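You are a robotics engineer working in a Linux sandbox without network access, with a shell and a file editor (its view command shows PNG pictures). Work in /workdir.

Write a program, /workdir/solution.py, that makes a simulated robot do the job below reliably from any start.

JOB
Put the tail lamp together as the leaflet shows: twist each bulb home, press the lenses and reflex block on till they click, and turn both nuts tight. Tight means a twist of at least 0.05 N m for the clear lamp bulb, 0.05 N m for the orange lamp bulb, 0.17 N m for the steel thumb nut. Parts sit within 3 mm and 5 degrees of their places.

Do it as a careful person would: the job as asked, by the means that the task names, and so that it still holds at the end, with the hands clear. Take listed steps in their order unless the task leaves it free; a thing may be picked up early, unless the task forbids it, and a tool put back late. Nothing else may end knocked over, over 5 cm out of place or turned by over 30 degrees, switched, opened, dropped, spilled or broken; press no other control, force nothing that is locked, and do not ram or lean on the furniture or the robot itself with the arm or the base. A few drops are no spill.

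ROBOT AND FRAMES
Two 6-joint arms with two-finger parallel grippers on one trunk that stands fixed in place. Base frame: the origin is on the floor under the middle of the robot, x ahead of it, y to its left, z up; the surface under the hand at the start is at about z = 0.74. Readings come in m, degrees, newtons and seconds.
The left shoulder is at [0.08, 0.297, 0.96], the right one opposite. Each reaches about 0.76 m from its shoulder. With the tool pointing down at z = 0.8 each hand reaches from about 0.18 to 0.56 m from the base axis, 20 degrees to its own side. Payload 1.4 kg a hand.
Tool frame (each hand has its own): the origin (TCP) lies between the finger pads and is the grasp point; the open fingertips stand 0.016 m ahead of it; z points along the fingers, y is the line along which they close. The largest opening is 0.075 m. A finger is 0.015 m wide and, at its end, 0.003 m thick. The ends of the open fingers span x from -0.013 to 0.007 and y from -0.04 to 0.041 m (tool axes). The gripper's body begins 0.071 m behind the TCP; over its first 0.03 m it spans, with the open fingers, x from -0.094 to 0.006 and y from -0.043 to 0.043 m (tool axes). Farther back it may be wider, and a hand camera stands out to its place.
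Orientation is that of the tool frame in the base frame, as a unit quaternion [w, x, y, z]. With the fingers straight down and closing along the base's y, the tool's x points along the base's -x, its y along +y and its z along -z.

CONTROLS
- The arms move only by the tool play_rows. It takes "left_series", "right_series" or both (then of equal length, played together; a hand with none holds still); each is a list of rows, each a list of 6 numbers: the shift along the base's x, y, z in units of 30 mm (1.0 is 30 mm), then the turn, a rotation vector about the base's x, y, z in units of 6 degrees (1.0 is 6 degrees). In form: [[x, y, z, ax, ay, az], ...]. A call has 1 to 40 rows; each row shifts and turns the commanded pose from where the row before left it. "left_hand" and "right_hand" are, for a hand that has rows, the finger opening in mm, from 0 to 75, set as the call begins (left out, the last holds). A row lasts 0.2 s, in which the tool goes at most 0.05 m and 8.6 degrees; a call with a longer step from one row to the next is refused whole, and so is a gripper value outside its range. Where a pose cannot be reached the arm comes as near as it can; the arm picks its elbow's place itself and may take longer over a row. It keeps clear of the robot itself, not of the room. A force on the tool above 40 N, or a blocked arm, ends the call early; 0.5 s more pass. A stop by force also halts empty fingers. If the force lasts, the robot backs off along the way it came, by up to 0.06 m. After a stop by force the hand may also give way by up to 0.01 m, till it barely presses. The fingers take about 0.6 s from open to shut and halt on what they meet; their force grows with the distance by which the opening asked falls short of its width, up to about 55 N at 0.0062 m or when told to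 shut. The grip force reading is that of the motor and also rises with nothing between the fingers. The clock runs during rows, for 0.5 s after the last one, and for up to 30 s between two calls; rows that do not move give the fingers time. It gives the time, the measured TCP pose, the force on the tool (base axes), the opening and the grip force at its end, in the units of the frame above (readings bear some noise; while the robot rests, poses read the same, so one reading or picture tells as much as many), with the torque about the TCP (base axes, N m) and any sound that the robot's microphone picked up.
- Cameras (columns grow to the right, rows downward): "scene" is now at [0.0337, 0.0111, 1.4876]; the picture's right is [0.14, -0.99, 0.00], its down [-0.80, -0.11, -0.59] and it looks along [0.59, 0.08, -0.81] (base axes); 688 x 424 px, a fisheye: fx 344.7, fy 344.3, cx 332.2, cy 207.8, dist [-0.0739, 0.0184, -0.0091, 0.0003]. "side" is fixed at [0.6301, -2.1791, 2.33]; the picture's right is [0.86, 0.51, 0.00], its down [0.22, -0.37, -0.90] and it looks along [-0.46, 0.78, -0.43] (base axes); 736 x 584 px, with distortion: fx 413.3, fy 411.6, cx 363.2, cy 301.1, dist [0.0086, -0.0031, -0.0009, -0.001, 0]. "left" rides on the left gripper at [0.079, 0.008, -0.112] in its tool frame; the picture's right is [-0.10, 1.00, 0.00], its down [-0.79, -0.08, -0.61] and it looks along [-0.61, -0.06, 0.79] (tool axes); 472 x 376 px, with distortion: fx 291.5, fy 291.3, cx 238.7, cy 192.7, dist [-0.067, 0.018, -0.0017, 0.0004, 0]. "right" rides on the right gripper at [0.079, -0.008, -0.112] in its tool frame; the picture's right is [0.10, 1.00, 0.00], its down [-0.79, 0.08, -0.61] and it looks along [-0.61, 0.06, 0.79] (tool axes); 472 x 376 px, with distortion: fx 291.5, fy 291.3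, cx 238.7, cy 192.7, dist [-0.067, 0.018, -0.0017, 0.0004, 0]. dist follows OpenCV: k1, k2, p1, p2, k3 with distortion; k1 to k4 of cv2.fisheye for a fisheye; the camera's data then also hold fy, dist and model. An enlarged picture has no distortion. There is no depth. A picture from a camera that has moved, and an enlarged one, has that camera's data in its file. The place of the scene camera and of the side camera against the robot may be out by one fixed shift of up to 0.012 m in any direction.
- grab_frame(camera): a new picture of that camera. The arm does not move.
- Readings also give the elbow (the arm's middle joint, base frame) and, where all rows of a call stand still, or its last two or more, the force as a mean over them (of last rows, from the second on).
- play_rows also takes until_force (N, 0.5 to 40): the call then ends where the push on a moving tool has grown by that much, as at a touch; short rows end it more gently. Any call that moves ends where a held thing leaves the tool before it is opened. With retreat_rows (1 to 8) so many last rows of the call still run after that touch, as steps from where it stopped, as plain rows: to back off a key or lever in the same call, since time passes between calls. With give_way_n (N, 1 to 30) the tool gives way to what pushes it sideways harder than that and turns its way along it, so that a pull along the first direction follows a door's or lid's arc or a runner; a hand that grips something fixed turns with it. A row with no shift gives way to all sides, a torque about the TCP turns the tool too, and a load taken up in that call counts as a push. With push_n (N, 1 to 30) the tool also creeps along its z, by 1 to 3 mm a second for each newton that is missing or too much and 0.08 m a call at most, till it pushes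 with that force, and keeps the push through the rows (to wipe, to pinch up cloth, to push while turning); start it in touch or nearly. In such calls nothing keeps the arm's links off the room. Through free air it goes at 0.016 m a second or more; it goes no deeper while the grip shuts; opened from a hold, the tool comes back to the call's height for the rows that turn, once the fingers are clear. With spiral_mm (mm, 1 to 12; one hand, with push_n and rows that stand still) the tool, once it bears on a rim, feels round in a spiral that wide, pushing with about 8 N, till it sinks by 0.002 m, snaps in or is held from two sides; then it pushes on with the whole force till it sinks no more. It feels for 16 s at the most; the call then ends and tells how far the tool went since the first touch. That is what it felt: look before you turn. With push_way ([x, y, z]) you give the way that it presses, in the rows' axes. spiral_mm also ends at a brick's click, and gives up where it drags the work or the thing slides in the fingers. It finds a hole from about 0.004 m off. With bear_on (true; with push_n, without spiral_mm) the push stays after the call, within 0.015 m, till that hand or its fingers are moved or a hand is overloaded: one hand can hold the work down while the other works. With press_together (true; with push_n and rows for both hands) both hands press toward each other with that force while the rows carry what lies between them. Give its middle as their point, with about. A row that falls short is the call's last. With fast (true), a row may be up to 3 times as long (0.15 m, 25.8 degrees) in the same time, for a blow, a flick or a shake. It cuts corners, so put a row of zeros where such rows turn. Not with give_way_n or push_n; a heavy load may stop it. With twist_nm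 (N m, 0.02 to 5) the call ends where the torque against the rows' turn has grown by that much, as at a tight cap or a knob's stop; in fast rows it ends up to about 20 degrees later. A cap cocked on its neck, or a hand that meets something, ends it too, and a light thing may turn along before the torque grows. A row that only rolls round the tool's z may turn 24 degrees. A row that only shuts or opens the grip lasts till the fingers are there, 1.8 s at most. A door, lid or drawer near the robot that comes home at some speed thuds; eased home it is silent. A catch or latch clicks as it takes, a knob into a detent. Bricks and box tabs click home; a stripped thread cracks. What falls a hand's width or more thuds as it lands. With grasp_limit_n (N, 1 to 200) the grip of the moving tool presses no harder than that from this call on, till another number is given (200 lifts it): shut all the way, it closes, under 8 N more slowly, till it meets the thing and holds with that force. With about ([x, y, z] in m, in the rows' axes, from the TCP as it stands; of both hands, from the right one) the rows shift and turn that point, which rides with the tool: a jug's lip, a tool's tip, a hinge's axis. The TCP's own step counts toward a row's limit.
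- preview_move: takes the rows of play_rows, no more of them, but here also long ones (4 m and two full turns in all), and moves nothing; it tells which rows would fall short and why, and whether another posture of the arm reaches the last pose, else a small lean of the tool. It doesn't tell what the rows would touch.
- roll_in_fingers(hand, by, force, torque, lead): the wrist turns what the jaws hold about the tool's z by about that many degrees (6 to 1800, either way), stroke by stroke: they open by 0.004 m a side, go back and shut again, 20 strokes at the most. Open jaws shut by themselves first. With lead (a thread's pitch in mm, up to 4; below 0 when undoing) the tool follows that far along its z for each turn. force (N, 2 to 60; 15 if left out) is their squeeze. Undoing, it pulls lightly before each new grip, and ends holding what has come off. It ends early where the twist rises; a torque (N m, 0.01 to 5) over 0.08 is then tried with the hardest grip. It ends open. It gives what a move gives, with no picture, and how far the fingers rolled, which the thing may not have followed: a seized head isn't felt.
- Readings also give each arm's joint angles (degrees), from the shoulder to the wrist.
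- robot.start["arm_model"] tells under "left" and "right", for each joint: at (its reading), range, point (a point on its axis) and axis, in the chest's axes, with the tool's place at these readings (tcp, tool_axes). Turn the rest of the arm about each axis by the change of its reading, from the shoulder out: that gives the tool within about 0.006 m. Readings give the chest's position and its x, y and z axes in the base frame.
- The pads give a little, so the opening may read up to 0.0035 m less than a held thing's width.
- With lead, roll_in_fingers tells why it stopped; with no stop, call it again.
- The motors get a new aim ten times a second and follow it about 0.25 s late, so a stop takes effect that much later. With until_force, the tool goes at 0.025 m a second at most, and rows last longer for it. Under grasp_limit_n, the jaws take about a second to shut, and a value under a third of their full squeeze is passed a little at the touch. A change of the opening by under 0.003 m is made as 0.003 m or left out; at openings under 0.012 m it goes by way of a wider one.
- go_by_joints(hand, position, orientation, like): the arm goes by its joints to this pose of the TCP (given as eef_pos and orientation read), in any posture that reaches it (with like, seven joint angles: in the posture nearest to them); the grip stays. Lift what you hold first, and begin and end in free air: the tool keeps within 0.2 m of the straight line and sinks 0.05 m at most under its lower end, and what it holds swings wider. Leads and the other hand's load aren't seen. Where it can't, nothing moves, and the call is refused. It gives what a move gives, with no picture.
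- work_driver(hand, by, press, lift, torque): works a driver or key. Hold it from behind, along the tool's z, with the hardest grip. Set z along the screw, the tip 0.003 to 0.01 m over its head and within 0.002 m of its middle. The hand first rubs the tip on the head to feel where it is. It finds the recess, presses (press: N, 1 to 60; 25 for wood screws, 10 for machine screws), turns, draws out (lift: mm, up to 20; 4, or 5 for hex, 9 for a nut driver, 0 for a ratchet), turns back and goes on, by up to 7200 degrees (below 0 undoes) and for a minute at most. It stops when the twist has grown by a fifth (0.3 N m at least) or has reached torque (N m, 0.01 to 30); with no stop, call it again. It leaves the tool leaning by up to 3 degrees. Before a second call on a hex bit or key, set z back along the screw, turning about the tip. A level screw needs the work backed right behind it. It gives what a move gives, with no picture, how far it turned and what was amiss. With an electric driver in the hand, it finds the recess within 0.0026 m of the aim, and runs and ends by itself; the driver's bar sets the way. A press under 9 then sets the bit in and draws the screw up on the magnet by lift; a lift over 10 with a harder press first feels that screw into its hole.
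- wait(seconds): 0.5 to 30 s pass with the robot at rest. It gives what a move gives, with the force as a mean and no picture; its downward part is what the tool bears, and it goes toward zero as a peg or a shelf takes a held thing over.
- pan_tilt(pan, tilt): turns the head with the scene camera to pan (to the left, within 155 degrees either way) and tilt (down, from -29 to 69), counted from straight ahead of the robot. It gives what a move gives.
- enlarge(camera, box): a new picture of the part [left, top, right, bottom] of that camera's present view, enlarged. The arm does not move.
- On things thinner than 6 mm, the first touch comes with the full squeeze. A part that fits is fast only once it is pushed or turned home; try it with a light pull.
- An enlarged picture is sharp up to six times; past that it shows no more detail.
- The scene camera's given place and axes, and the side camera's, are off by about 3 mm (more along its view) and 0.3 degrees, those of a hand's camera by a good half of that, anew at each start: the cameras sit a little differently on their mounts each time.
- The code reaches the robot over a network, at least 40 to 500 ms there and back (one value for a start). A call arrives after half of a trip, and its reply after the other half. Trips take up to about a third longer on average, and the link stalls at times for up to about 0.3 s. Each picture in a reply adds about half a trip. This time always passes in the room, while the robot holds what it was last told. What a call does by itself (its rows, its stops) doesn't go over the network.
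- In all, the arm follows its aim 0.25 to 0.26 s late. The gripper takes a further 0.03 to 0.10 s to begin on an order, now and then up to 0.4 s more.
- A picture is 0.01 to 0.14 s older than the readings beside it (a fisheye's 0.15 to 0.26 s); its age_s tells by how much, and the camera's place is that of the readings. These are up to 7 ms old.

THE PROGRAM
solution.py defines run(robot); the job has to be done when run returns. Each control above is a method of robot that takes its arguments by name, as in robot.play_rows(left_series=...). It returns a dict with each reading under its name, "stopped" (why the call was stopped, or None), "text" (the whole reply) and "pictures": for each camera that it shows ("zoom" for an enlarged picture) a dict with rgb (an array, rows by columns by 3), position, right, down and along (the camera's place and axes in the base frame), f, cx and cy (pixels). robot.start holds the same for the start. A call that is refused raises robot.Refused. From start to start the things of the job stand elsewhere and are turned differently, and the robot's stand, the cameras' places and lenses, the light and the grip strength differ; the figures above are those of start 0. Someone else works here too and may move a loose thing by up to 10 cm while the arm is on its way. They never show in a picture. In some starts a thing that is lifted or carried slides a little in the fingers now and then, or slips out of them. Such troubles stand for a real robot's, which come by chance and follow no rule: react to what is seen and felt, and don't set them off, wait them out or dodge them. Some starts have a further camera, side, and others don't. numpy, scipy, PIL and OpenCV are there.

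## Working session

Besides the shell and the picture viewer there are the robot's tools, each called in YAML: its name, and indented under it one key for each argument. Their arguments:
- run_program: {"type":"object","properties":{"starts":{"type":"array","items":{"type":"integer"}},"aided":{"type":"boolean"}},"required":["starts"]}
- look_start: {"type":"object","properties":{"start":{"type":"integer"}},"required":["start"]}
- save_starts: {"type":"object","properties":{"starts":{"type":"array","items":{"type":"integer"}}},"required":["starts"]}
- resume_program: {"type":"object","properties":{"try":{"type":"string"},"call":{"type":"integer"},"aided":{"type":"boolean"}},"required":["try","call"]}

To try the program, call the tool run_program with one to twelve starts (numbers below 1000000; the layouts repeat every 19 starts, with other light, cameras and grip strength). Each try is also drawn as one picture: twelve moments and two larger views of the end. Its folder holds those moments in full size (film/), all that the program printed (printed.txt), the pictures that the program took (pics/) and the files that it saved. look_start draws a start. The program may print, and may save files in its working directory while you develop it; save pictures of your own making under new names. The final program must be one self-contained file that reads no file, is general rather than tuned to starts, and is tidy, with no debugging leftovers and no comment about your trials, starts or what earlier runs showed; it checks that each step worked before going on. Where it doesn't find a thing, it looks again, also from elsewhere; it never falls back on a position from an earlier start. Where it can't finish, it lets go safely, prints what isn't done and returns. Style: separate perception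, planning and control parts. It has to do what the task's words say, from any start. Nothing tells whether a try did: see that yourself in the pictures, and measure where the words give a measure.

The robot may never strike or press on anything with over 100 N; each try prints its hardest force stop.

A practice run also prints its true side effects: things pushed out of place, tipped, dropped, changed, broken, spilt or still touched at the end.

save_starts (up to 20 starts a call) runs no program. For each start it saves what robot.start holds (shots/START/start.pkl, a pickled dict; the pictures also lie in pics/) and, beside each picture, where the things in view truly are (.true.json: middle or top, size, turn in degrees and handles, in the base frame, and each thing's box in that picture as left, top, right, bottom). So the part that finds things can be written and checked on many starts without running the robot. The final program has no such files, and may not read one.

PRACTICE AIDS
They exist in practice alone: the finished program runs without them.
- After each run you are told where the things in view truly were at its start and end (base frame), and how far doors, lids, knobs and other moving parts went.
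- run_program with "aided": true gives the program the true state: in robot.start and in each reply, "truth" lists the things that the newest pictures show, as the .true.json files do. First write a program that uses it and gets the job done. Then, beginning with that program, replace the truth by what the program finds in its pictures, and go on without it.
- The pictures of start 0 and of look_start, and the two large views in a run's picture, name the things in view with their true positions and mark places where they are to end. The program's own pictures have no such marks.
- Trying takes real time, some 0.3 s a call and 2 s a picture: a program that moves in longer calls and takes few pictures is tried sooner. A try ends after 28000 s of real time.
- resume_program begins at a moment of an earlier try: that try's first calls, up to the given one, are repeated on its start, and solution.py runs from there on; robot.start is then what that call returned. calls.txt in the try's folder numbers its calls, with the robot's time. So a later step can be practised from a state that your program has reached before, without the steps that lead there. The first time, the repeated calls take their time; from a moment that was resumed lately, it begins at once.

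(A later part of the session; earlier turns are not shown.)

```bash
cd /workdir && ls -la . src exp dev && cat src/a_geometry.py src/b_shapes.py
```

```text
.:
total 92
drwxr-xr-x 10 agent agent  4096 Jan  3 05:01 .
drwxr-xr-x 22 root  root   4096 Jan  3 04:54 ..
drwxr-xr-x  2 agent agent  4096 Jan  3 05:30 dev
drwxr-xr-x  2 agent agent  4096 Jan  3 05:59 exp
drwxr-xr-x  2 agent agent  4096 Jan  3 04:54 pics
drwxr-xr-x 25 agent agent  4096 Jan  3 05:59 runs
drwxr-xr-x 21 agent agent  4096 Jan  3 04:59 shots
-rw-r--r--  1 agent agent 52316 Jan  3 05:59 solution.py
drwxr-xr-x  2 agent agent  4096 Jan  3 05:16 src
drwxr-xr-x  3 agent agent  4096 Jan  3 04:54 start0
drwxr-xr-x  2 agent agent  4096 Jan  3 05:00 view

dev:
total 451112
drwxr-xr-x  2 agent agent      4096 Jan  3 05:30 .
drwxr-xr-x 10 agent agent      4096 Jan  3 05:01 ..
-rw-r--r--  1 agent agent      1594 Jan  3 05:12 armfit.py
-rw-r--r--  1 agent agent       289 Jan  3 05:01 build.py
-rw-r--r--  1 agent agent      4427 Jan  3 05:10 bundle.py
-rw-r--r--  1 agent agent 230925547 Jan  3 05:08 fit0.pkl
-rw-r--r--  1 agent agent      2554 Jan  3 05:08 fit0.py
-rw-r--r--  1 agent agent 230937035 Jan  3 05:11 fit1.pkl
-rw-r--r--  1 agent agent      1860 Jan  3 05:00 layouts.py
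-rw-r--r--  1 agent agent       622 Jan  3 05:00 mont.py
-rw-r--r--  1 agent agent       607 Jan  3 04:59 montage0.py
-rw-r--r--  1 agent agent       939 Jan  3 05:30 plot.py
-rw-r--r--  1 agent agent      4664 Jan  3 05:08 pshapes.py
-rw-r--r--  1 agent agent       617 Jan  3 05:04 reach.py
-rw-r--r--  1 agent agent      1344 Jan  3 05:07 rect.py

exp:
total 80
drwxr-xr-x  2 agent agent 4096 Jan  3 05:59 .
drwxr-xr-x 10 agent agent 4096 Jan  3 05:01 ..
-rw-r--r--  1 agent agent 2907 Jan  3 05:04 base0.py
-rw-r--r--  1 agent agent 8916 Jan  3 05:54 base1.py
-rw-r--r--  1 agent agent 4701 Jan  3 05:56 base2.py
-rw-r--r--  1 agent agent 1924 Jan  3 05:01 e1.py
-rw-r--r--  1 agent agent  336 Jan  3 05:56 e10.py
-rw-r--r--  1 agent agent 1397 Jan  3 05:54 e11.py
-rw-r--r--  1 agent agent 1398 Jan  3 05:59 e12.py
-rw-r--r--  1 agent agent 1411 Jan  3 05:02 e2.py
-rw-r--r--  1 agent agent 1656 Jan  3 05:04 e3.py
-rw-r--r--  1 agent agent 1850 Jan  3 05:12 e4.py
-rw-r--r--  1 agent agent 2529 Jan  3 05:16 e5.py
-rw-r--r--  1 agent agent 2776 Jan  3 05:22 e6.py
-rw-r--r--  1 agent agent 1088 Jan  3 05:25 e7.py
-rw-r--r--  1 agent agent 1055 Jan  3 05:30 e8.py
-rw-r--r--  1 agent agent  513 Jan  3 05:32 e9.py

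src:
total 56
drwxr-xr-x  2 agent agent 4096 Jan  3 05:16 .
drwxr-xr-x 10 agent agent 4096 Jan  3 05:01 ..
-rw-r--r--  1 agent agent 5870 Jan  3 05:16 a_geometry.py
-rw-r--r--  1 agent agent 9968 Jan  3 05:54 b_shapes.py
-rw-r--r--  1 agent agent 4967 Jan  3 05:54 c_parts.py
-rw-r--r--  1 agent agent 9234 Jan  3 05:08 d_vision.py
-rw-r--r--  1 agent agent 7248 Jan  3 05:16 h_arm.py
import itertools
from dataclasses import dataclass, field

import cv2
import numpy as np
from scipy import ndimage
from scipy.spatial import ConvexHull
from scipy.spatial.transform import Rotation

# =============================================================================
# Geometry: poses are 4 x 4 matrices, lengths are in metres, angles in radians
# =============================================================================

MM = 0.001
DEG = np.pi / 180
EX, EY, EZ = np.eye(3)
SIDES = ("left", "right")


def unit(vector):
    return np.asarray(vector, float) / max(np.linalg.norm(vector), 1e-12)


def turn(vector):
    """Rotation matrix of a rotation vector."""
    return cv2.Rodrigues(np.asarray(vector, float))[0]


def turn_vector(matrix):
    return Rotation.from_matrix(matrix).as_rotvec()


def pose(position=(0, 0, 0), rotation=None):
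    result = np.eye(4)
    result[:3, 3] = position
    if rotation is not None:
        result[:3, :3] = rotation
    return result


def inverse(frame):
    return pose(-frame[:3, :3].T @ frame[:3, 3], frame[:3, :3].T)


def carry(frame, points):
    """Points of a frame, given in that frame's parent."""
    return np.asarray(points, float) @ frame[:3, :3].T + frame[:3, 3]


def shifted(frame, shift):
    return pose(frame[:3, 3] + shift, frame[:3, :3])


def turned(frame, vector, centre=None):
    """The frame turned by a rotation vector about a point (by default its origin)."""
    centre = frame[:3, 3] if centre is None else centre
    rotation = turn(vector)
    return pose(centre + rotation @ (frame[:3, 3] - centre), rotation @ frame[:3, :3])


def difference(goal, frame):
    """Shift and rotation vector that lead from a frame to a goal."""
    return goal[:3, 3] - frame[:3, 3], turn_vector(goal[:3, :3] @ frame[:3, :3].T)


def heading(frame):
    return np.arctan2(frame[1, 0], frame[0, 0])


def wrap(angle, period=2 * np.pi):
    return (angle + period / 2) % period - period / 2


def angle_between(first, second):
    return np.arccos(np.clip(unit(first) @ unit(second), -1, 1))


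class Kinematics:
    """Closed-form model of an arm. Joints: yaw, shoulder, elbow, pitch, swing, roll."""

    OUTSET, UPPER, FORE, WRIST = 0.02, 0.264, 0.25225, 0.074
    FORE_BEND = -13.76 * DEG
    TOOL = np.array([0.044, 0.0, 0.1663])
    LOW = np.array([-140.0, -86, 12, -87, -86, -116]) * DEG
    HIGH = np.array([140.0, 116, 172, 87, 86, 116]) * DEG

    def __init__(self, side):
        self.mirror = 1.0 if side == "left" else -1.0
        self.root = np.array([0.06, 0.3 * self.mirror, 0.96])

    def from_reading(self, angles):
        yaw, shoulder, _, elbow, pitch, swing, roll = np.asarray(angles) * DEG
        return np.array([-self.mirror * yaw, shoulder, elbow, pitch,
                         self.mirror * (swing - np.pi / 2), -self.mirror * roll])

    def chain(self, joints):
        """Tool pose, and a point and the axis of each joint."""
        yaw, shoulder, elbow, pitch, swing, roll = joints
        out = np.array([np.cos(yaw), np.sin(yaw), 0.0])
        across = np.array([-out[1], out[0], 0.0])

        def ray(angle):
            return np.sin(angle) * out + np.cos(angle) * EZ

        lead = ray(shoulder + elbow + pitch)
        hinge = ray(shoulder + elbow + pitch + np.pi / 2)
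        points = np.cumsum([self.root, self.OUTSET * out, self.UPPER * ray(shoulder),
                            self.FORE * ray(shoulder + elbow + self.FORE_BEND),
                            self.WRIST * lead, np.zeros(3)], axis=0)
        z = np.cos(swing) * lead + np.sin(swing) * across
        level = np.cos(swing) * across - np.sin(swing) * lead
        rotation = np.stack([np.cos(roll) * hinge + np.sin(roll) * level,
                             np.cos(roll) * level - np.sin(roll) * hinge, z], axis=1)
        axes = np.array([EZ, across, across, across, -hinge, z])
        return pose(points[5] + rotation @ self.TOOL, rotation), points, axes

    def forward(self, joints):
        return self.chain(joints)[0]

    def jacobian(self, joints):
        tool, points, axes = self.chain(joints)
        return np.hstack([np.cross(axes, tool[:3, 3] - points), axes]).T

    def solve(self, tools, offsets=0.0):
        """Joints for one pose or a stack of poses, and their room to the limits (below 0: unreachable).

        offsets tells by how much the joints stand beyond their readings."""
        rotation = tools[..., :3, :3]
        x, z = rotation[..., 0], rotation[..., 2]
        wrist = tools[..., :3, 3] - rotation @ self.TOOL - self.root
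        yaw = np.arctan2(wrist[..., 1], wrist[..., 0])
        cos, sin = np.cos(yaw), np.sin(yaw)
        swing = np.arcsin(np.clip(z[..., 1] * cos - z[..., 0] * sin, -1, 1))
        lead = np.arctan2(z[..., 0] * cos + z[..., 1] * sin, z[..., 2]) % (2 * np.pi)
        hinge = np.stack([np.cos(lead) * cos, np.cos(lead) * sin, -np.sin(lead)], axis=-1)
        roll = np.arctan2(-np.sum(rotation[..., 1] * hinge, -1), np.sum(x * hinge, -1))
        out = np.hypot(wrist[..., 0], wrist[..., 1]) - self.OUTSET - self.WRIST * np.sin(lead)
        up = wrist[..., 2] - self.WRIST * np.cos(lead)
        span = np.hypot(out, up)
        bend = np.arccos(np.clip((span ** 2 - self.UPPER ** 2 - self.FORE ** 2)
                                 / (2 * self.UPPER * self.FORE), -1, 1))
        shoulder = np.arctan2(out, up) - np.arctan2(self.FORE * np.sin(bend),
                                                    self.UPPER + self.FORE * np.cos(bend))
        elbow = bend - self.FORE_BEND
        joints = np.stack([yaw, shoulder, elbow, lead - shoulder - elbow, swing, roll], axis=-1)
        room = np.minimum(joints - offsets - self.LOW, self.HIGH - joints + offsets).min(axis=-1)
        stretch = np.minimum(self.UPPER + self.FORE - span, 0) * 10
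        return joints, np.minimum(room, (bend - 20 * DEG) / 2 + stretch)
# =============================================================================
# Shapes: edges for the cameras, convex solids for hiding and for collisions.
# Shapes are drawn in millimetres and kept in metres.
# =============================================================================


class Solid:
    """A convex body. One with an open top can be looked into from above, one of glass from anywhere."""

    def __init__(self, corners, open_top=False, glass=False):
        hull = ConvexHull(np.asarray(corners, float) * MM)
        self.corners = hull.points[hull.vertices]
        self.triangles = hull.points[hull.simplices]
        planes = np.unique(hull.equations.round(7), axis=0)
        self.normals, self.offsets = planes[:, :3], planes[:, 3]
        self.low, self.high = self.corners.min(0), self.corners.max(0)
        self.open_top, self.glass = open_top, glass

    def distance(self, points):
        """A lower bound of each point's distance; below 0 inside."""
        faces = (points @ self.normals.T + self.offsets).max(-1)
        box = np.linalg.norm(np.maximum(np.maximum(self.low - points, points - self.high), 0), axis=-1)
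        return np.where(faces > 0, np.maximum(faces, box), faces)

    def hides(self, eye, points, swell):
        """Whether the body, swollen by so much, lies between the eye and each point."""
        hidden = np.zeros(len(points), bool)
        rays, middle = points - eye, (self.low + self.high) / 2 - eye
        share = np.clip(rays @ middle / np.sum(rays * rays, 1), 0, 1)
        radius = np.linalg.norm(self.high - self.low) / 2 + 2 * abs(swell)
        near = np.linalg.norm(rays * share[:, None] - middle, axis=1) < radius
        if not near.any() or (self.glass and swell < 0):
            return hidden
        start = points[near] @ self.normals.T + self.offsets - swell
        slope = eye @ self.normals.T + self.offsets - swell - start
        cross = -start / np.where(slope == 0, 1e-12, slope)
        leaving = np.where(slope >= 0, cross, 1.0)
        entry = np.where(slope < 0, cross, 0.0).max(1).clip(0)
        blocked = entry < leaving.min(1)
        if self.open_top:
            blocked &= ~((entry == 0) & (self.normals[leaving.argmin(1), 2] > 0.99))
        hidden[near] = blocked
        return hidden

    def surface(self, spacing):
        """Points spread over the body's skin."""
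        points = []
        for a, b, c in self.triangles:
            count = int(max(np.linalg.norm(b - a), np.linalg.norm(c - a)) / spacing * 2) + 1
            u, v = np.triu_indices(count + 1)
            points.append(a + np.outer(u / count, b - a) + np.outer(1 - v / count, c - a))
        points = np.vstack([self.corners] + points)
        first = np.unique(np.round(points / spacing), axis=0, return_index=True)[1]
        return np.vstack([self.corners, points[first[first >= len(self.corners)]]])


def box_corners(x, y, z):
    return list(itertools.product(x, y, z))


def round_corners(profile, x=0.0, count=12):
    """Corners of a body of revolution about an upright axis; the profile lists (radius, height)."""
    angles = np.arange(count) * 2 * np.pi / count
    return [(x + r * np.cos(a), r * np.sin(a), z) for r, z in profile for a in angles]


class Shape:
    """Edges, outlines and solids of a rigid thing."""

    def __init__(self):
        self.edges = np.zeros((0, 15))      # middle, tangent, two face normals, fillet, weight, length
        self.profiles = np.zeros((0, 7))    # x, radius, height, outward and upward normal, weight, length
        self.domes = []
        self.solids = []

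    def _add_edges(self, points, tangents, first, second, fillet, weight, step):
        tangents, first, second = (np.broadcast_to(v, points.shape) for v in (tangents, first, second))
        middles = (points - fillet * (first + second)) * MM
        extras = np.tile([fillet * MM, weight, step * MM], (len(points), 1))
        self.edges = np.vstack([self.edges, np.hstack([middles, tangents, first, second, extras])])

    def line(self, start, end, first, second, fillet=0.0, weight=1.0, trim=1.5):
        """A straight edge between two faces with these normals."""
        start, way = np.asarray(start, float), np.subtract(end, start)
        lengths = np.arange(trim, np.linalg.norm(way) - trim, 1.0)
        self._add_edges(start + np.outer(lengths, unit(way)), unit(way), first, second, fillet, weight, 1.0)

    def ring(self, x, radius, height, outward=1.0, upward=1.0, fillet=0.0, weight=1.0):
        """A level round edge between a flat face and a wall; with outward 0 it is a mark on the face."""
        count = max(int(8 * radius), 40)
        angles = np.arange(count) * 2 * np.pi / count
        out = np.stack([np.cos(angles), np.sin(angles), 0 * angles], axis=1)
        self._add_edges(out * radius + [x, 0, height], np.cross(EZ, out), upward * EZ,
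                        outward * out if outward else upward * EZ, fillet, weight, 2 * np.pi * radius / count)

    def rectangle(self, x, half_x, half_y, height, outward=1.0, upward=1.0, **style):
        """Four level edges between a flat face and walls."""
        for normal, out, along in ((EX, half_x, half_y), (-EX, half_x, half_y),
                                   (EY, half_y, half_x), (-EY, half_y, half_x)):
            middle, way = normal * out + [x, 0, height], np.cross(EZ, normal) * along
            self.line(middle - way, middle + way, upward * EZ, outward * normal, **style)

    def block(self, x, half_x, half_y, bottom, top, fillet=0.0, weight=1.0, foot=0.4):
        """An upright box; foot weighs its lower edges."""
        self.rectangle(x, half_x, half_y, top, fillet=fillet, weight=weight)
        self.rectangle(x, half_x, half_y, bottom, upward=-1.0, weight=weight * foot)
        for a, b in itertools.product((-1, 1), repeat=2):
            self.line((x + a * half_x, b * half_y, bottom), (x + a * half_x, b * half_y, top),
                      a * EX, b * EY, fillet, weight)
        self.solids.append(Solid(box_corners((x - half_x, x + half_x), (-half_y, half_y), (bottom, top))))

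    def lathe(self, x, profile, weight=1.0):
        """A smooth body of revolution; the profile lists (radius, height) from below."""
        for start, end in zip(profile, profile[1:]):
            way = np.subtract(end, start)
            for length in np.arange(0.4, np.linalg.norm(way), 0.8):
                r, z = (start + unit(way) * length) * MM
                self.profiles = np.vstack([self.profiles, [x * MM, r, z, unit(way)[1], -unit(way)[0],
                                                           weight, 0.8 * MM]])
        self.solids.append(Solid(round_corners(profile, x, 10)))

    def dome(self, height, radius, rise, bottom):
        """The part above some level of an upright ellipsoid."""
        self.domes.append((EZ * height * MM, np.array([radius, radius, rise]) * MM, bottom * MM))

    def contours(self, eye):
        """What an eye sees: points, normals of their planes of sight, weights and lengths."""
        middle, tangent, first, second = (self.edges[:, i:i + 3] for i in (0, 3, 6, 9))
        fillet, weight, length = self.edges[:, 12:].T
        sight = eye - middle
        sight /= np.linalg.norm(sight, axis=1, keepdims=True)
        facing = (np.sum(first * sight, 1) > 0.03).astype(int) + (np.sum(second * sight, 1) > 0.03)
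        normal = np.cross(tangent, sight)
        sine = np.linalg.norm(normal, axis=1) + 1e-9
        normal *= (np.where(np.sum(normal * (first + second), 1) < 0, -1, 1) / sine)[:, None]
        points = middle + fillet[:, None] * np.where(facing[:, None] == 1, normal, (first + second) * 0.707)
        weight = weight * np.where((facing == 2) & (fillet > 0), 0.5, 1.0)
        rows = [np.column_stack([points, normal, weight, length * sine])[facing > 0]]

        x, radius, height, outward, upward, weight, length = self.profiles.T
        cosine = (outward * radius - upward * (eye[2] - height)) / (outward * np.hypot(eye[0] - x, eye[1]) + 1e-12)
        for side in (-1, 1):
            angle = np.arctan2(eye[1], eye[0] - x) + side * np.arccos(np.clip(cosine, -1, 1))
            cos, sin = np.cos(angle), np.sin(angle)
            rows.append(np.column_stack([x + radius * cos, radius * sin, height, outward * cos, outward * sin,
                                         upward, weight, length])[np.abs(cosine) < 1])
        for middle, radii, bottom in self.domes:
            sight = (eye - middle) / radii
            across = unit(np.cross(sight, [0.48, 0.6, 0.64]))
            angles = np.arange(100) * 2 * np.pi / 100
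            circle = np.outer(np.cos(angles), across) + np.outer(np.sin(angles), np.cross(unit(sight), across))
            ball = sight / (sight @ sight) + circle * np.sqrt(max(1 - 1 / (sight @ sight), 0))
            points, normal = middle + ball * radii, ball / radii
            normal /= np.linalg.norm(normal, axis=1, keepdims=True)
            extras = np.tile([1.0, radii[0] * angles[1]], (len(angles), 1))
            rows.append(np.hstack([points, normal, extras])[points[:, 2] > bottom])
        rows = np.vstack(rows)
        return rows[:, :3], rows[:, 3:6], rows[:, 6], rows[:, 7]


@dataclass(eq=False)
class Thing:
    """A shape at a place. swell is how much wider it may be than drawn, for what it hides."""
    kind: str
    shape: Shape
    frame: np.ndarray
    swell: float = 1 * MM

    @property
    def position(self):
        return self.frame[:3, 3]

    def at(self, frame):
        return Thing(self.kind, self.shape, frame, self.swell)

    def distance(self, points):
        local = carry(inverse(self.frame), points)
        return np.min([solid.distance(local) for solid in self.shape.solids], axis=0)

    def hides(self, eye, points, swell):
        back = inverse(self.frame)
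        eye, points = carry(back, eye), carry(back, points)
        return np.any([solid.hides(eye, points, swell) for solid in self.shape.solids], axis=0)
```

```bash
cd /workdir && cat src/c_parts.py src/d_vision.py
```

```text
# The lamp, in millimetres. The plate's x runs from the STOP bay to the reflex block.
BAYS = (-112.0, -48.0, 16.0, 80.0)      # STOP, TURN, BACK, TAIL
BLOCK_BAY = 127.0
STUDS = (-168.3, 168.3)
PLATE_TOP, BOSS_TOP, SOCKET_TOP, STUD_TOP = 11.6, 16.8, 32.1, 37.0
RIM_TOP = 11.5
GLASS_MIDDLE = 34.3
RACK_HOLES, RACK_TOP = (-66.0, -22.0, 22.0, 66.0), 13.3


def plate_shape():
    shape = Shape()
    shape.block(0, 183.0, 38.75, 4.0, PLATE_TOP, fillet=1.0, foot=0.2)
    shape.rectangle(0, 183.7, 39.5, 0, upward=-1.0, weight=0.4)
    for x in BAYS:
        shape.block(x, 26.1, 26.1, PLATE_TOP, BOSS_TOP, fillet=1.0, foot=1.0)
        shape.lathe(x, [(10.1, BOSS_TOP), (10.1, SOCKET_TOP)], weight=0.4)
        shape.ring(x, 10.1, SOCKET_TOP, fillet=0.3, weight=0.6)
        shape.ring(x, 7.7, SOCKET_TOP, outward=-1.0, fillet=0.3, weight=1.5)
    shape.block(BLOCK_BAY, 9.15, 26.1, PLATE_TOP, BOSS_TOP, fillet=1.0, foot=1.0)
    for x in STUDS:
        shape.lathe(x, [(2.4, PLATE_TOP), (2.4, STUD_TOP)], weight=0.5)
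    return shape


def rim_shape():
    shape = Shape()
    shape.rectangle(0, 182.8, 38.75, RIM_TOP, fillet=0.7, trim=6)
    shape.rectangle(0, 182.8, 38.75, 0, upward=-1.0, weight=0.4, trim=6)
    windows = [(x, 29.9) for x in BAYS] + [(BLOCK_BAY, 12.9)]
    for x, half in windows:
        shape.rectangle(x, half, 29.9, RIM_TOP, outward=-1.0, fillet=0.7)
        shape.rectangle(x, half, 29.9, 0, outward=-1.0, upward=-1.0, weight=0.4)
    for x in STUDS:
        shape.ring(x, 3.4, RIM_TOP, outward=-1.0)
    ends = [-183] + [x + side * half for x, half in windows for side in (-1, 1)] + [183]
    shape.solids += [Solid(box_corners(x, (-39, 39), (0, RIM_TOP))) for x in zip(ends[::2], ends[1::2])]
    shape.solids += [Solid(box_corners((-183, 183), (30 * side, 39 * side), (0, RIM_TOP))) for side in (-1, 1)]
    return shape


def reflector_shape():
    shape = Shape()
    shape.ring(0, 24.75, 22.6)
    shape.ring(0, 23.45, 22.6, outward=0, weight=0.5)
    shape.ring(0, 10.7, 6.1, outward=0, weight=1.5)
    shape.solids.append(Solid(round_corners([(14, 0), (21, 9), (25, 18), (25, 22.6)]), open_top=True))
    return shape


def bulb_shape():
    shape = Shape()
    shape.lathe(0, [(7.35, 0), (7.35, 17.8)])
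    shape.ring(0, 7.35, 0, upward=-1.0, fillet=0.8)
    shape.ring(0, 7.35, 17.8)
    neck = [(7.35, 17.8), (11.45, 28.8)]
    shape.lathe(0, neck)
    shape.dome(GLASS_MIDDLE, 12.5, 13.6, 28.8)
    dome = [(12.5 * np.cos(a), GLASS_MIDDLE + 13.6 * np.sin(a)) for a in np.linspace(0, 1.5, 5)]
    shape.solids[-1] = Solid(round_corners(neck + dome), glass=True)
    return shape


def nut_shape():
    shape = Shape()
    for height, upward in ((15.6, 1.0), (0.0, -1.0)):
        shape.ring(0, 10.4, height, upward=upward, weight=1.0 if height else 0.2)
        shape.ring(0, 3.2, height, outward=0, upward=upward, weight=2.0)
    shape.lathe(0, [(10.4, 0), (10.4, 15.6)], weight=0.3)
    return shape


def box_shape(half_x, half_y, top):
    shape = Shape()
    shape.block(0, half_x, half_y, 0, top, fillet=1.0)
    return shape


def rack_shape():
    shape = Shape()
    shape.block(0, 85.0, 14.7, 0, RACK_TOP)
    for x in RACK_HOLES:
        shape.ring(x, 8.15, RACK_TOP, outward=-1.0, weight=1.5)
    shape.solids += [Solid(box_corners((85 * side, 95 * side), (-15, 15), (0, 4))) for side in (-1, 1)]
    return shape


def bare_shape(*bodies):
    shape = Shape()
    shape.solids += [Solid(corners) for corners in bodies]
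    return shape


def finger_shape(side):
    """A finger in tool axes, with its pad at y = 0."""
    cuts = [(16, -4, 2.6), (6, -14, 3.6), (-9, -30, 7), (-37, -60, 18), (-57, -96, 25), (-71, -96, 25)]
    return bare_shape(*([corner for z, x, y in pair for corner in box_corners((x, 6.5), (0, side * y), (z,))]
                        for pair in zip(cuts, cuts[1:])))


def palm_shape(mirror):
    """The gripper's body, its motor, and the camera on its boom."""
    camera = carry(pose((87, 8 * mirror, -122), turn(-EY * 37.5 * DEG)), box_corners(*[(-13, 13)] * 3))
    return bare_shape(box_corners((-98, 7), (-46, 46), (-95, -60)), round_corners([(31, -95), (36, -200)], -44),
                      box_corners((-20, 80), (8 * mirror - 7, 8 * mirror + 7), (-128, -116)), camera)


SHAPES = {"plate": plate_shape(), "rim": rim_shape(), "rack": rack_shape(), "reflector": reflector_shape(),
          "bulb": bulb_shape(), "nut": nut_shape(), "lens": box_shape(28.8, 28.8, 57.7),
          "block": box_shape(11.8, 28.8, 26.0)}
FINGERS = {side: finger_shape(side) for side in (-1, 1)}
PALMS = {mirror: palm_shape(mirror) for mirror in (-1, 1)}
LINK = bare_shape(box_corners((-45, 45), (-45, 45), (-45, 305)))
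WRIST = bare_shape(box_corners((-75, 45), (-50, 50), (-40, 115)))


def hand_things(tool, opening, mirror):
    fingers = [Thing("hand", FINGERS[side], tool @ pose((0, side * opening / 2, 0)), 2 * MM) for side in (-1, 1)]
    return fingers + [Thing("hand", PALMS[mirror], tool, 2 * MM)]
# =============================================================================
# Perception: pictures, and laying the shapes' edges onto them
# =============================================================================

OPPONENTS = np.array([[1 / 3, 1 / 3, 1 / 3], [0.6, -0.6, 0.0], [0.4, 0.4, -0.8]], np.float32)
PLAIN_EDGE = 0.02


class View:
    """A picture without distortion, and the pose of its camera (axes: right, down, along)."""

    def __init__(self, picture, frame):
        self.rgb, self.frame = picture["rgb"], frame
        self.focal, self.centre = picture["f"], np.array([picture["cx"], picture["cy"]])
        self.size = np.array(self.rgb.shape[1::-1])
        self.smooth = cv2.GaussianBlur(self.rgb.astype(np.float32), (0, 0), 0.7)

    @property
    def eye(self):
        return self.frame[:3, 3]

    def project(self, points):
        local = carry(inverse(self.frame), points)
        depth = np.maximum(local[..., 2], 1e-4)
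        return self.centre + self.focal * local[..., :2] / depth[..., None], depth

    def contains(self, pixels, border=3):
        return np.all((pixels > border) & (pixels < self.size - 1 - border), axis=-1)

    def colours(self, pixels):
        return cv2.remap(self.smooth, pixels.astype(np.float32), None, cv2.INTER_LINEAR,
                         borderMode=cv2.BORDER_REPLICATE)

    def contrast(self, pixels, normals, reach):
        """Edge strength at whole steps from -reach to reach along each normal."""
        lines = pixels[:, None] + np.arange(-reach - 1, reach + 2)[:, None] * normals[:, None]
        along = normals[:, None, ::-1] * [1.3, -1.3]
        colour = (self.colours(lines - along) + self.colours(lines) + self.colours(lines + along)) / 3
        slope = (colour[:, 2:] - colour[:, :-2]) @ OPPONENTS.T / 2
        level = cv2.blur(colour.mean(-1), (15, 1))[:, 1:-1]
        return np.linalg.norm(slope, axis=-1) / (level + 30)


class Outline:
    """The edge points that some things should show in a view."""

    def __init__(self, view, things, screens=(), spacing=3.0):
        rows = [np.zeros((0, 8))]
        for index, thing in enumerate(things):
            points, normals, weights, lengths = thing.shape.contours(carry(inverse(thing.frame), view.eye))
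            points, normals = carry(thing.frame, points), normals @ thing.frame[:3, :3].T
            pixels, depth = view.project(points)
            steps = np.cumsum(np.minimum(lengths * view.focal / depth / spacing, 1))
            keep = (np.diff(np.floor(steps), prepend=0) > 0) & view.contains(pixels) & (depth > 0.03)
            row = np.column_stack([points, normals, weights, np.full(len(points), index)])[keep]
            if len(row):
                rows.append(row[~thing.hides(view.eye, row[:, :3], -0.8 * MM)])
        rows = np.vstack(rows)
        for index, thing in enumerate([*things, *screens]):
            if len(rows):
                rows = rows[~thing.hides(view.eye, rows[:, :3], thing.swell) | (rows[:, 7] == index)]
        self.view = view
        self.points, self.planes, self.weights = rows[:, :3], rows[:, 3:6], rows[:, 6]
        self.owners = rows[:, 7].astype(int)
        flat = self.planes @ view.frame[:3, :2]
        self.normals = flat / np.linalg.norm(flat, axis=1, keepdims=True)
        self.scale = view.focal / view.project(self.points)[1] / np.linalg.norm(flat, axis=1)

    def jacobian(self, pivot):
        """Pixels that each point moves across its edge for a small shift and turn about the pivot."""
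        return np.hstack([self.planes, np.cross(self.points - pivot, self.planes)]) * self.scale[:, None]

    def contrast(self, motion, reach):
        if not len(self.points):
            return np.zeros((0, 2 * reach + 1), np.float32)
        return self.view.contrast(self.view.project(carry(motion, self.points))[0], self.normals, reach)


def spread(shift, angle, axes=None):
    """Covariance of a pose from the deviations of its shift and turn, along these axes."""
    basis = np.kron(np.eye(2), np.eye(3) if axes is None else axes)
    return basis @ np.diag(np.r_[np.ones(3) * shift, np.ones(3) * angle] ** 2) @ basis.T


def small_motion(step, pivot):
    return shifted(turned(np.eye(4), step[3:], pivot), step[:3])


def edge_peaks(contrast):
    """How sure an edge is at each inner step of the profiles (0 to 1), and its exact place."""
    before, here, after = contrast[:, :-2], contrast[:, 1:-1], contrast[:, 2:]
    sure = np.where((here >= before) & (here > after), here ** 2 / (here ** 2 + PLAIN_EDGE ** 2), 0)
    reach = here.shape[1] // 2
    fraction = 0.5 * (after - before) / np.maximum(2 * here - before - after, 1e-6)
    return sure, np.arange(-reach, reach + 1) + np.clip(fraction, -0.5, 0.5)


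@dataclass
class Fit:
    motion: np.ndarray          # carries the things to where they are seen
    step: np.ndarray            # the same as a shift and a turn about the pivot
    information: np.ndarray     # what the pictures tell about that step
    surprise: float             # its size in deviations of the prior
    matched: np.ndarray         # for each thing, the weight of the edge points found
    expected: np.ndarray        # and of those looked for

    def support(self, index=slice(None)):
        return np.sum(self.matched[index]) / (np.sum(self.expected[index]) + 3)


def coarse_step(outlines, pivot, root):
    """The best of many poses from the prior, in the units of the prior's root."""
    moves = np.vstack([o.jacobian(pivot) for o in outlines]) @ root
    weights = np.concatenate([o.weights for o in outlines])
    reach = int(np.clip(3 * np.percentile(np.linalg.norm(moves, axis=1), 80) + 3, 5, 70))
    sure = edge_peaks(np.vstack([o.contrast(np.eye(4), reach + 1) for o in outlines]))[0] ** 2
    some = slice(None, None, len(moves) // 350 + 1)
    moves, weights, sure = moves[some].astype(np.float32), weights[some] / weights[some].sum(), sure[some]
    sizes, modes = np.linalg.eigh(moves.T @ (moves * weights[:, None]))
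    sizes = np.sqrt(np.maximum(sizes, 1e-6))
    random = np.random.default_rng(0)
    best, width, starts = np.zeros((1, 6)), 1.3 * sizes.max(), np.arange(len(moves)) * sure.shape[1]
    while True:
        blur = max(width / 4, 1.0)
        kernel = np.exp(-0.5 * (np.arange(-int(3 * blur), int(3 * blur) + 1) / blur) ** 2)
        padded = np.pad(sure, ((0, 0), (len(kernel) // 2,) * 2))
        soft = np.max([padded[:, i:i + sure.shape[1]] * k for i, k in enumerate(kernel)], axis=0)
        soft[:, [0, -1]] = 0
        noise = random.normal(size=(1500, 6)) * np.minimum(width / sizes, 1.3 if len(best) == 1 else 0.5)
        tries = np.vstack([best, best[random.integers(len(best), size=1500)] + noise @ modes.T])
        columns = np.clip(tries.astype(np.float32) @ moves.T + reach + 0.5, 0, 2 * reach).astype(np.int32)
        score = soft.ravel()[columns + starts] @ weights - 0.004 * np.sum(tries ** 2, 1)
        best = tries[np.argsort(-score)[:25]]
        if width < 2:
            return best[0]
        width /= 2


def align(views, things, screens, pivot, prior, search=True):
    """The rigid motion that lays the things' edges onto those in the views.

    prior is the covariance of that motion about the pivot; screens only hide."""
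    values, vectors = np.linalg.eigh(prior)
    root = vectors * np.sqrt(np.maximum(values, 0))
    outlines = [Outline(view, things, screens) for view in views]
    state, drawn, nothing = np.zeros(6), np.eye(4), np.zeros(len(things))
    if search and sum(len(o.points) for o in outlines) >= 8:
        state = coarse_step(outlines, pivot, root)
        drawn = small_motion(root @ state, pivot)
        outlines = [Outline(view, [t.at(drawn @ t.frame) for t in things], screens) for view in views]
    if sum(len(o.points) for o in outlines) < 8:
        return Fit(np.eye(4), np.zeros(6), np.zeros((6, 6)), 0.0, nothing, nothing)
    jacobian = np.vstack([o.jacobian(carry(drawn, pivot)) for o in outlines])
    weights = np.concatenate([o.weights for o in outlines])
    owners = np.concatenate([o.owners for o in outlines])
    moves, rows = jacobian @ root, np.arange(len(weights))
    for width in (3.0, 2.2, 1.6, 1.2, 0.9, 0.9, 0.9):
        motion = small_motion(root @ state, pivot) @ inverse(drawn)
        contrast = np.vstack([o.contrast(motion, 8) for o in outlines])
        sure, places = edge_peaks(contrast)
        choice = (sure * np.sqrt(contrast[:, 1:-1]) * np.exp(-0.5 * (places / (1.3 * width)) ** 2)).argmax(1)
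        sure, offsets = sure[rows, choice], places[rows, choice]
        change = np.zeros(6)
        for _ in range(3):
            trust = weights * sure * np.exp(-0.5 * ((offsets - moves @ change) / width) ** 2)
            change = np.linalg.solve(moves.T @ (moves * trust[:, None]) + np.eye(6),
                                     moves.T @ (trust * offsets) - state)
        state = state + change
    found = weights * np.minimum(sure / 0.4, 1) ** 2 * (np.abs(offsets - moves @ change) < 1.3)
    return Fit(small_motion(root @ state, pivot), root @ state, jacobian.T @ (jacobian * trust[:, None]),
               np.linalg.norm(state), np.bincount(owners, found, len(things)),
               np.bincount(owners, weights, len(things)))
```

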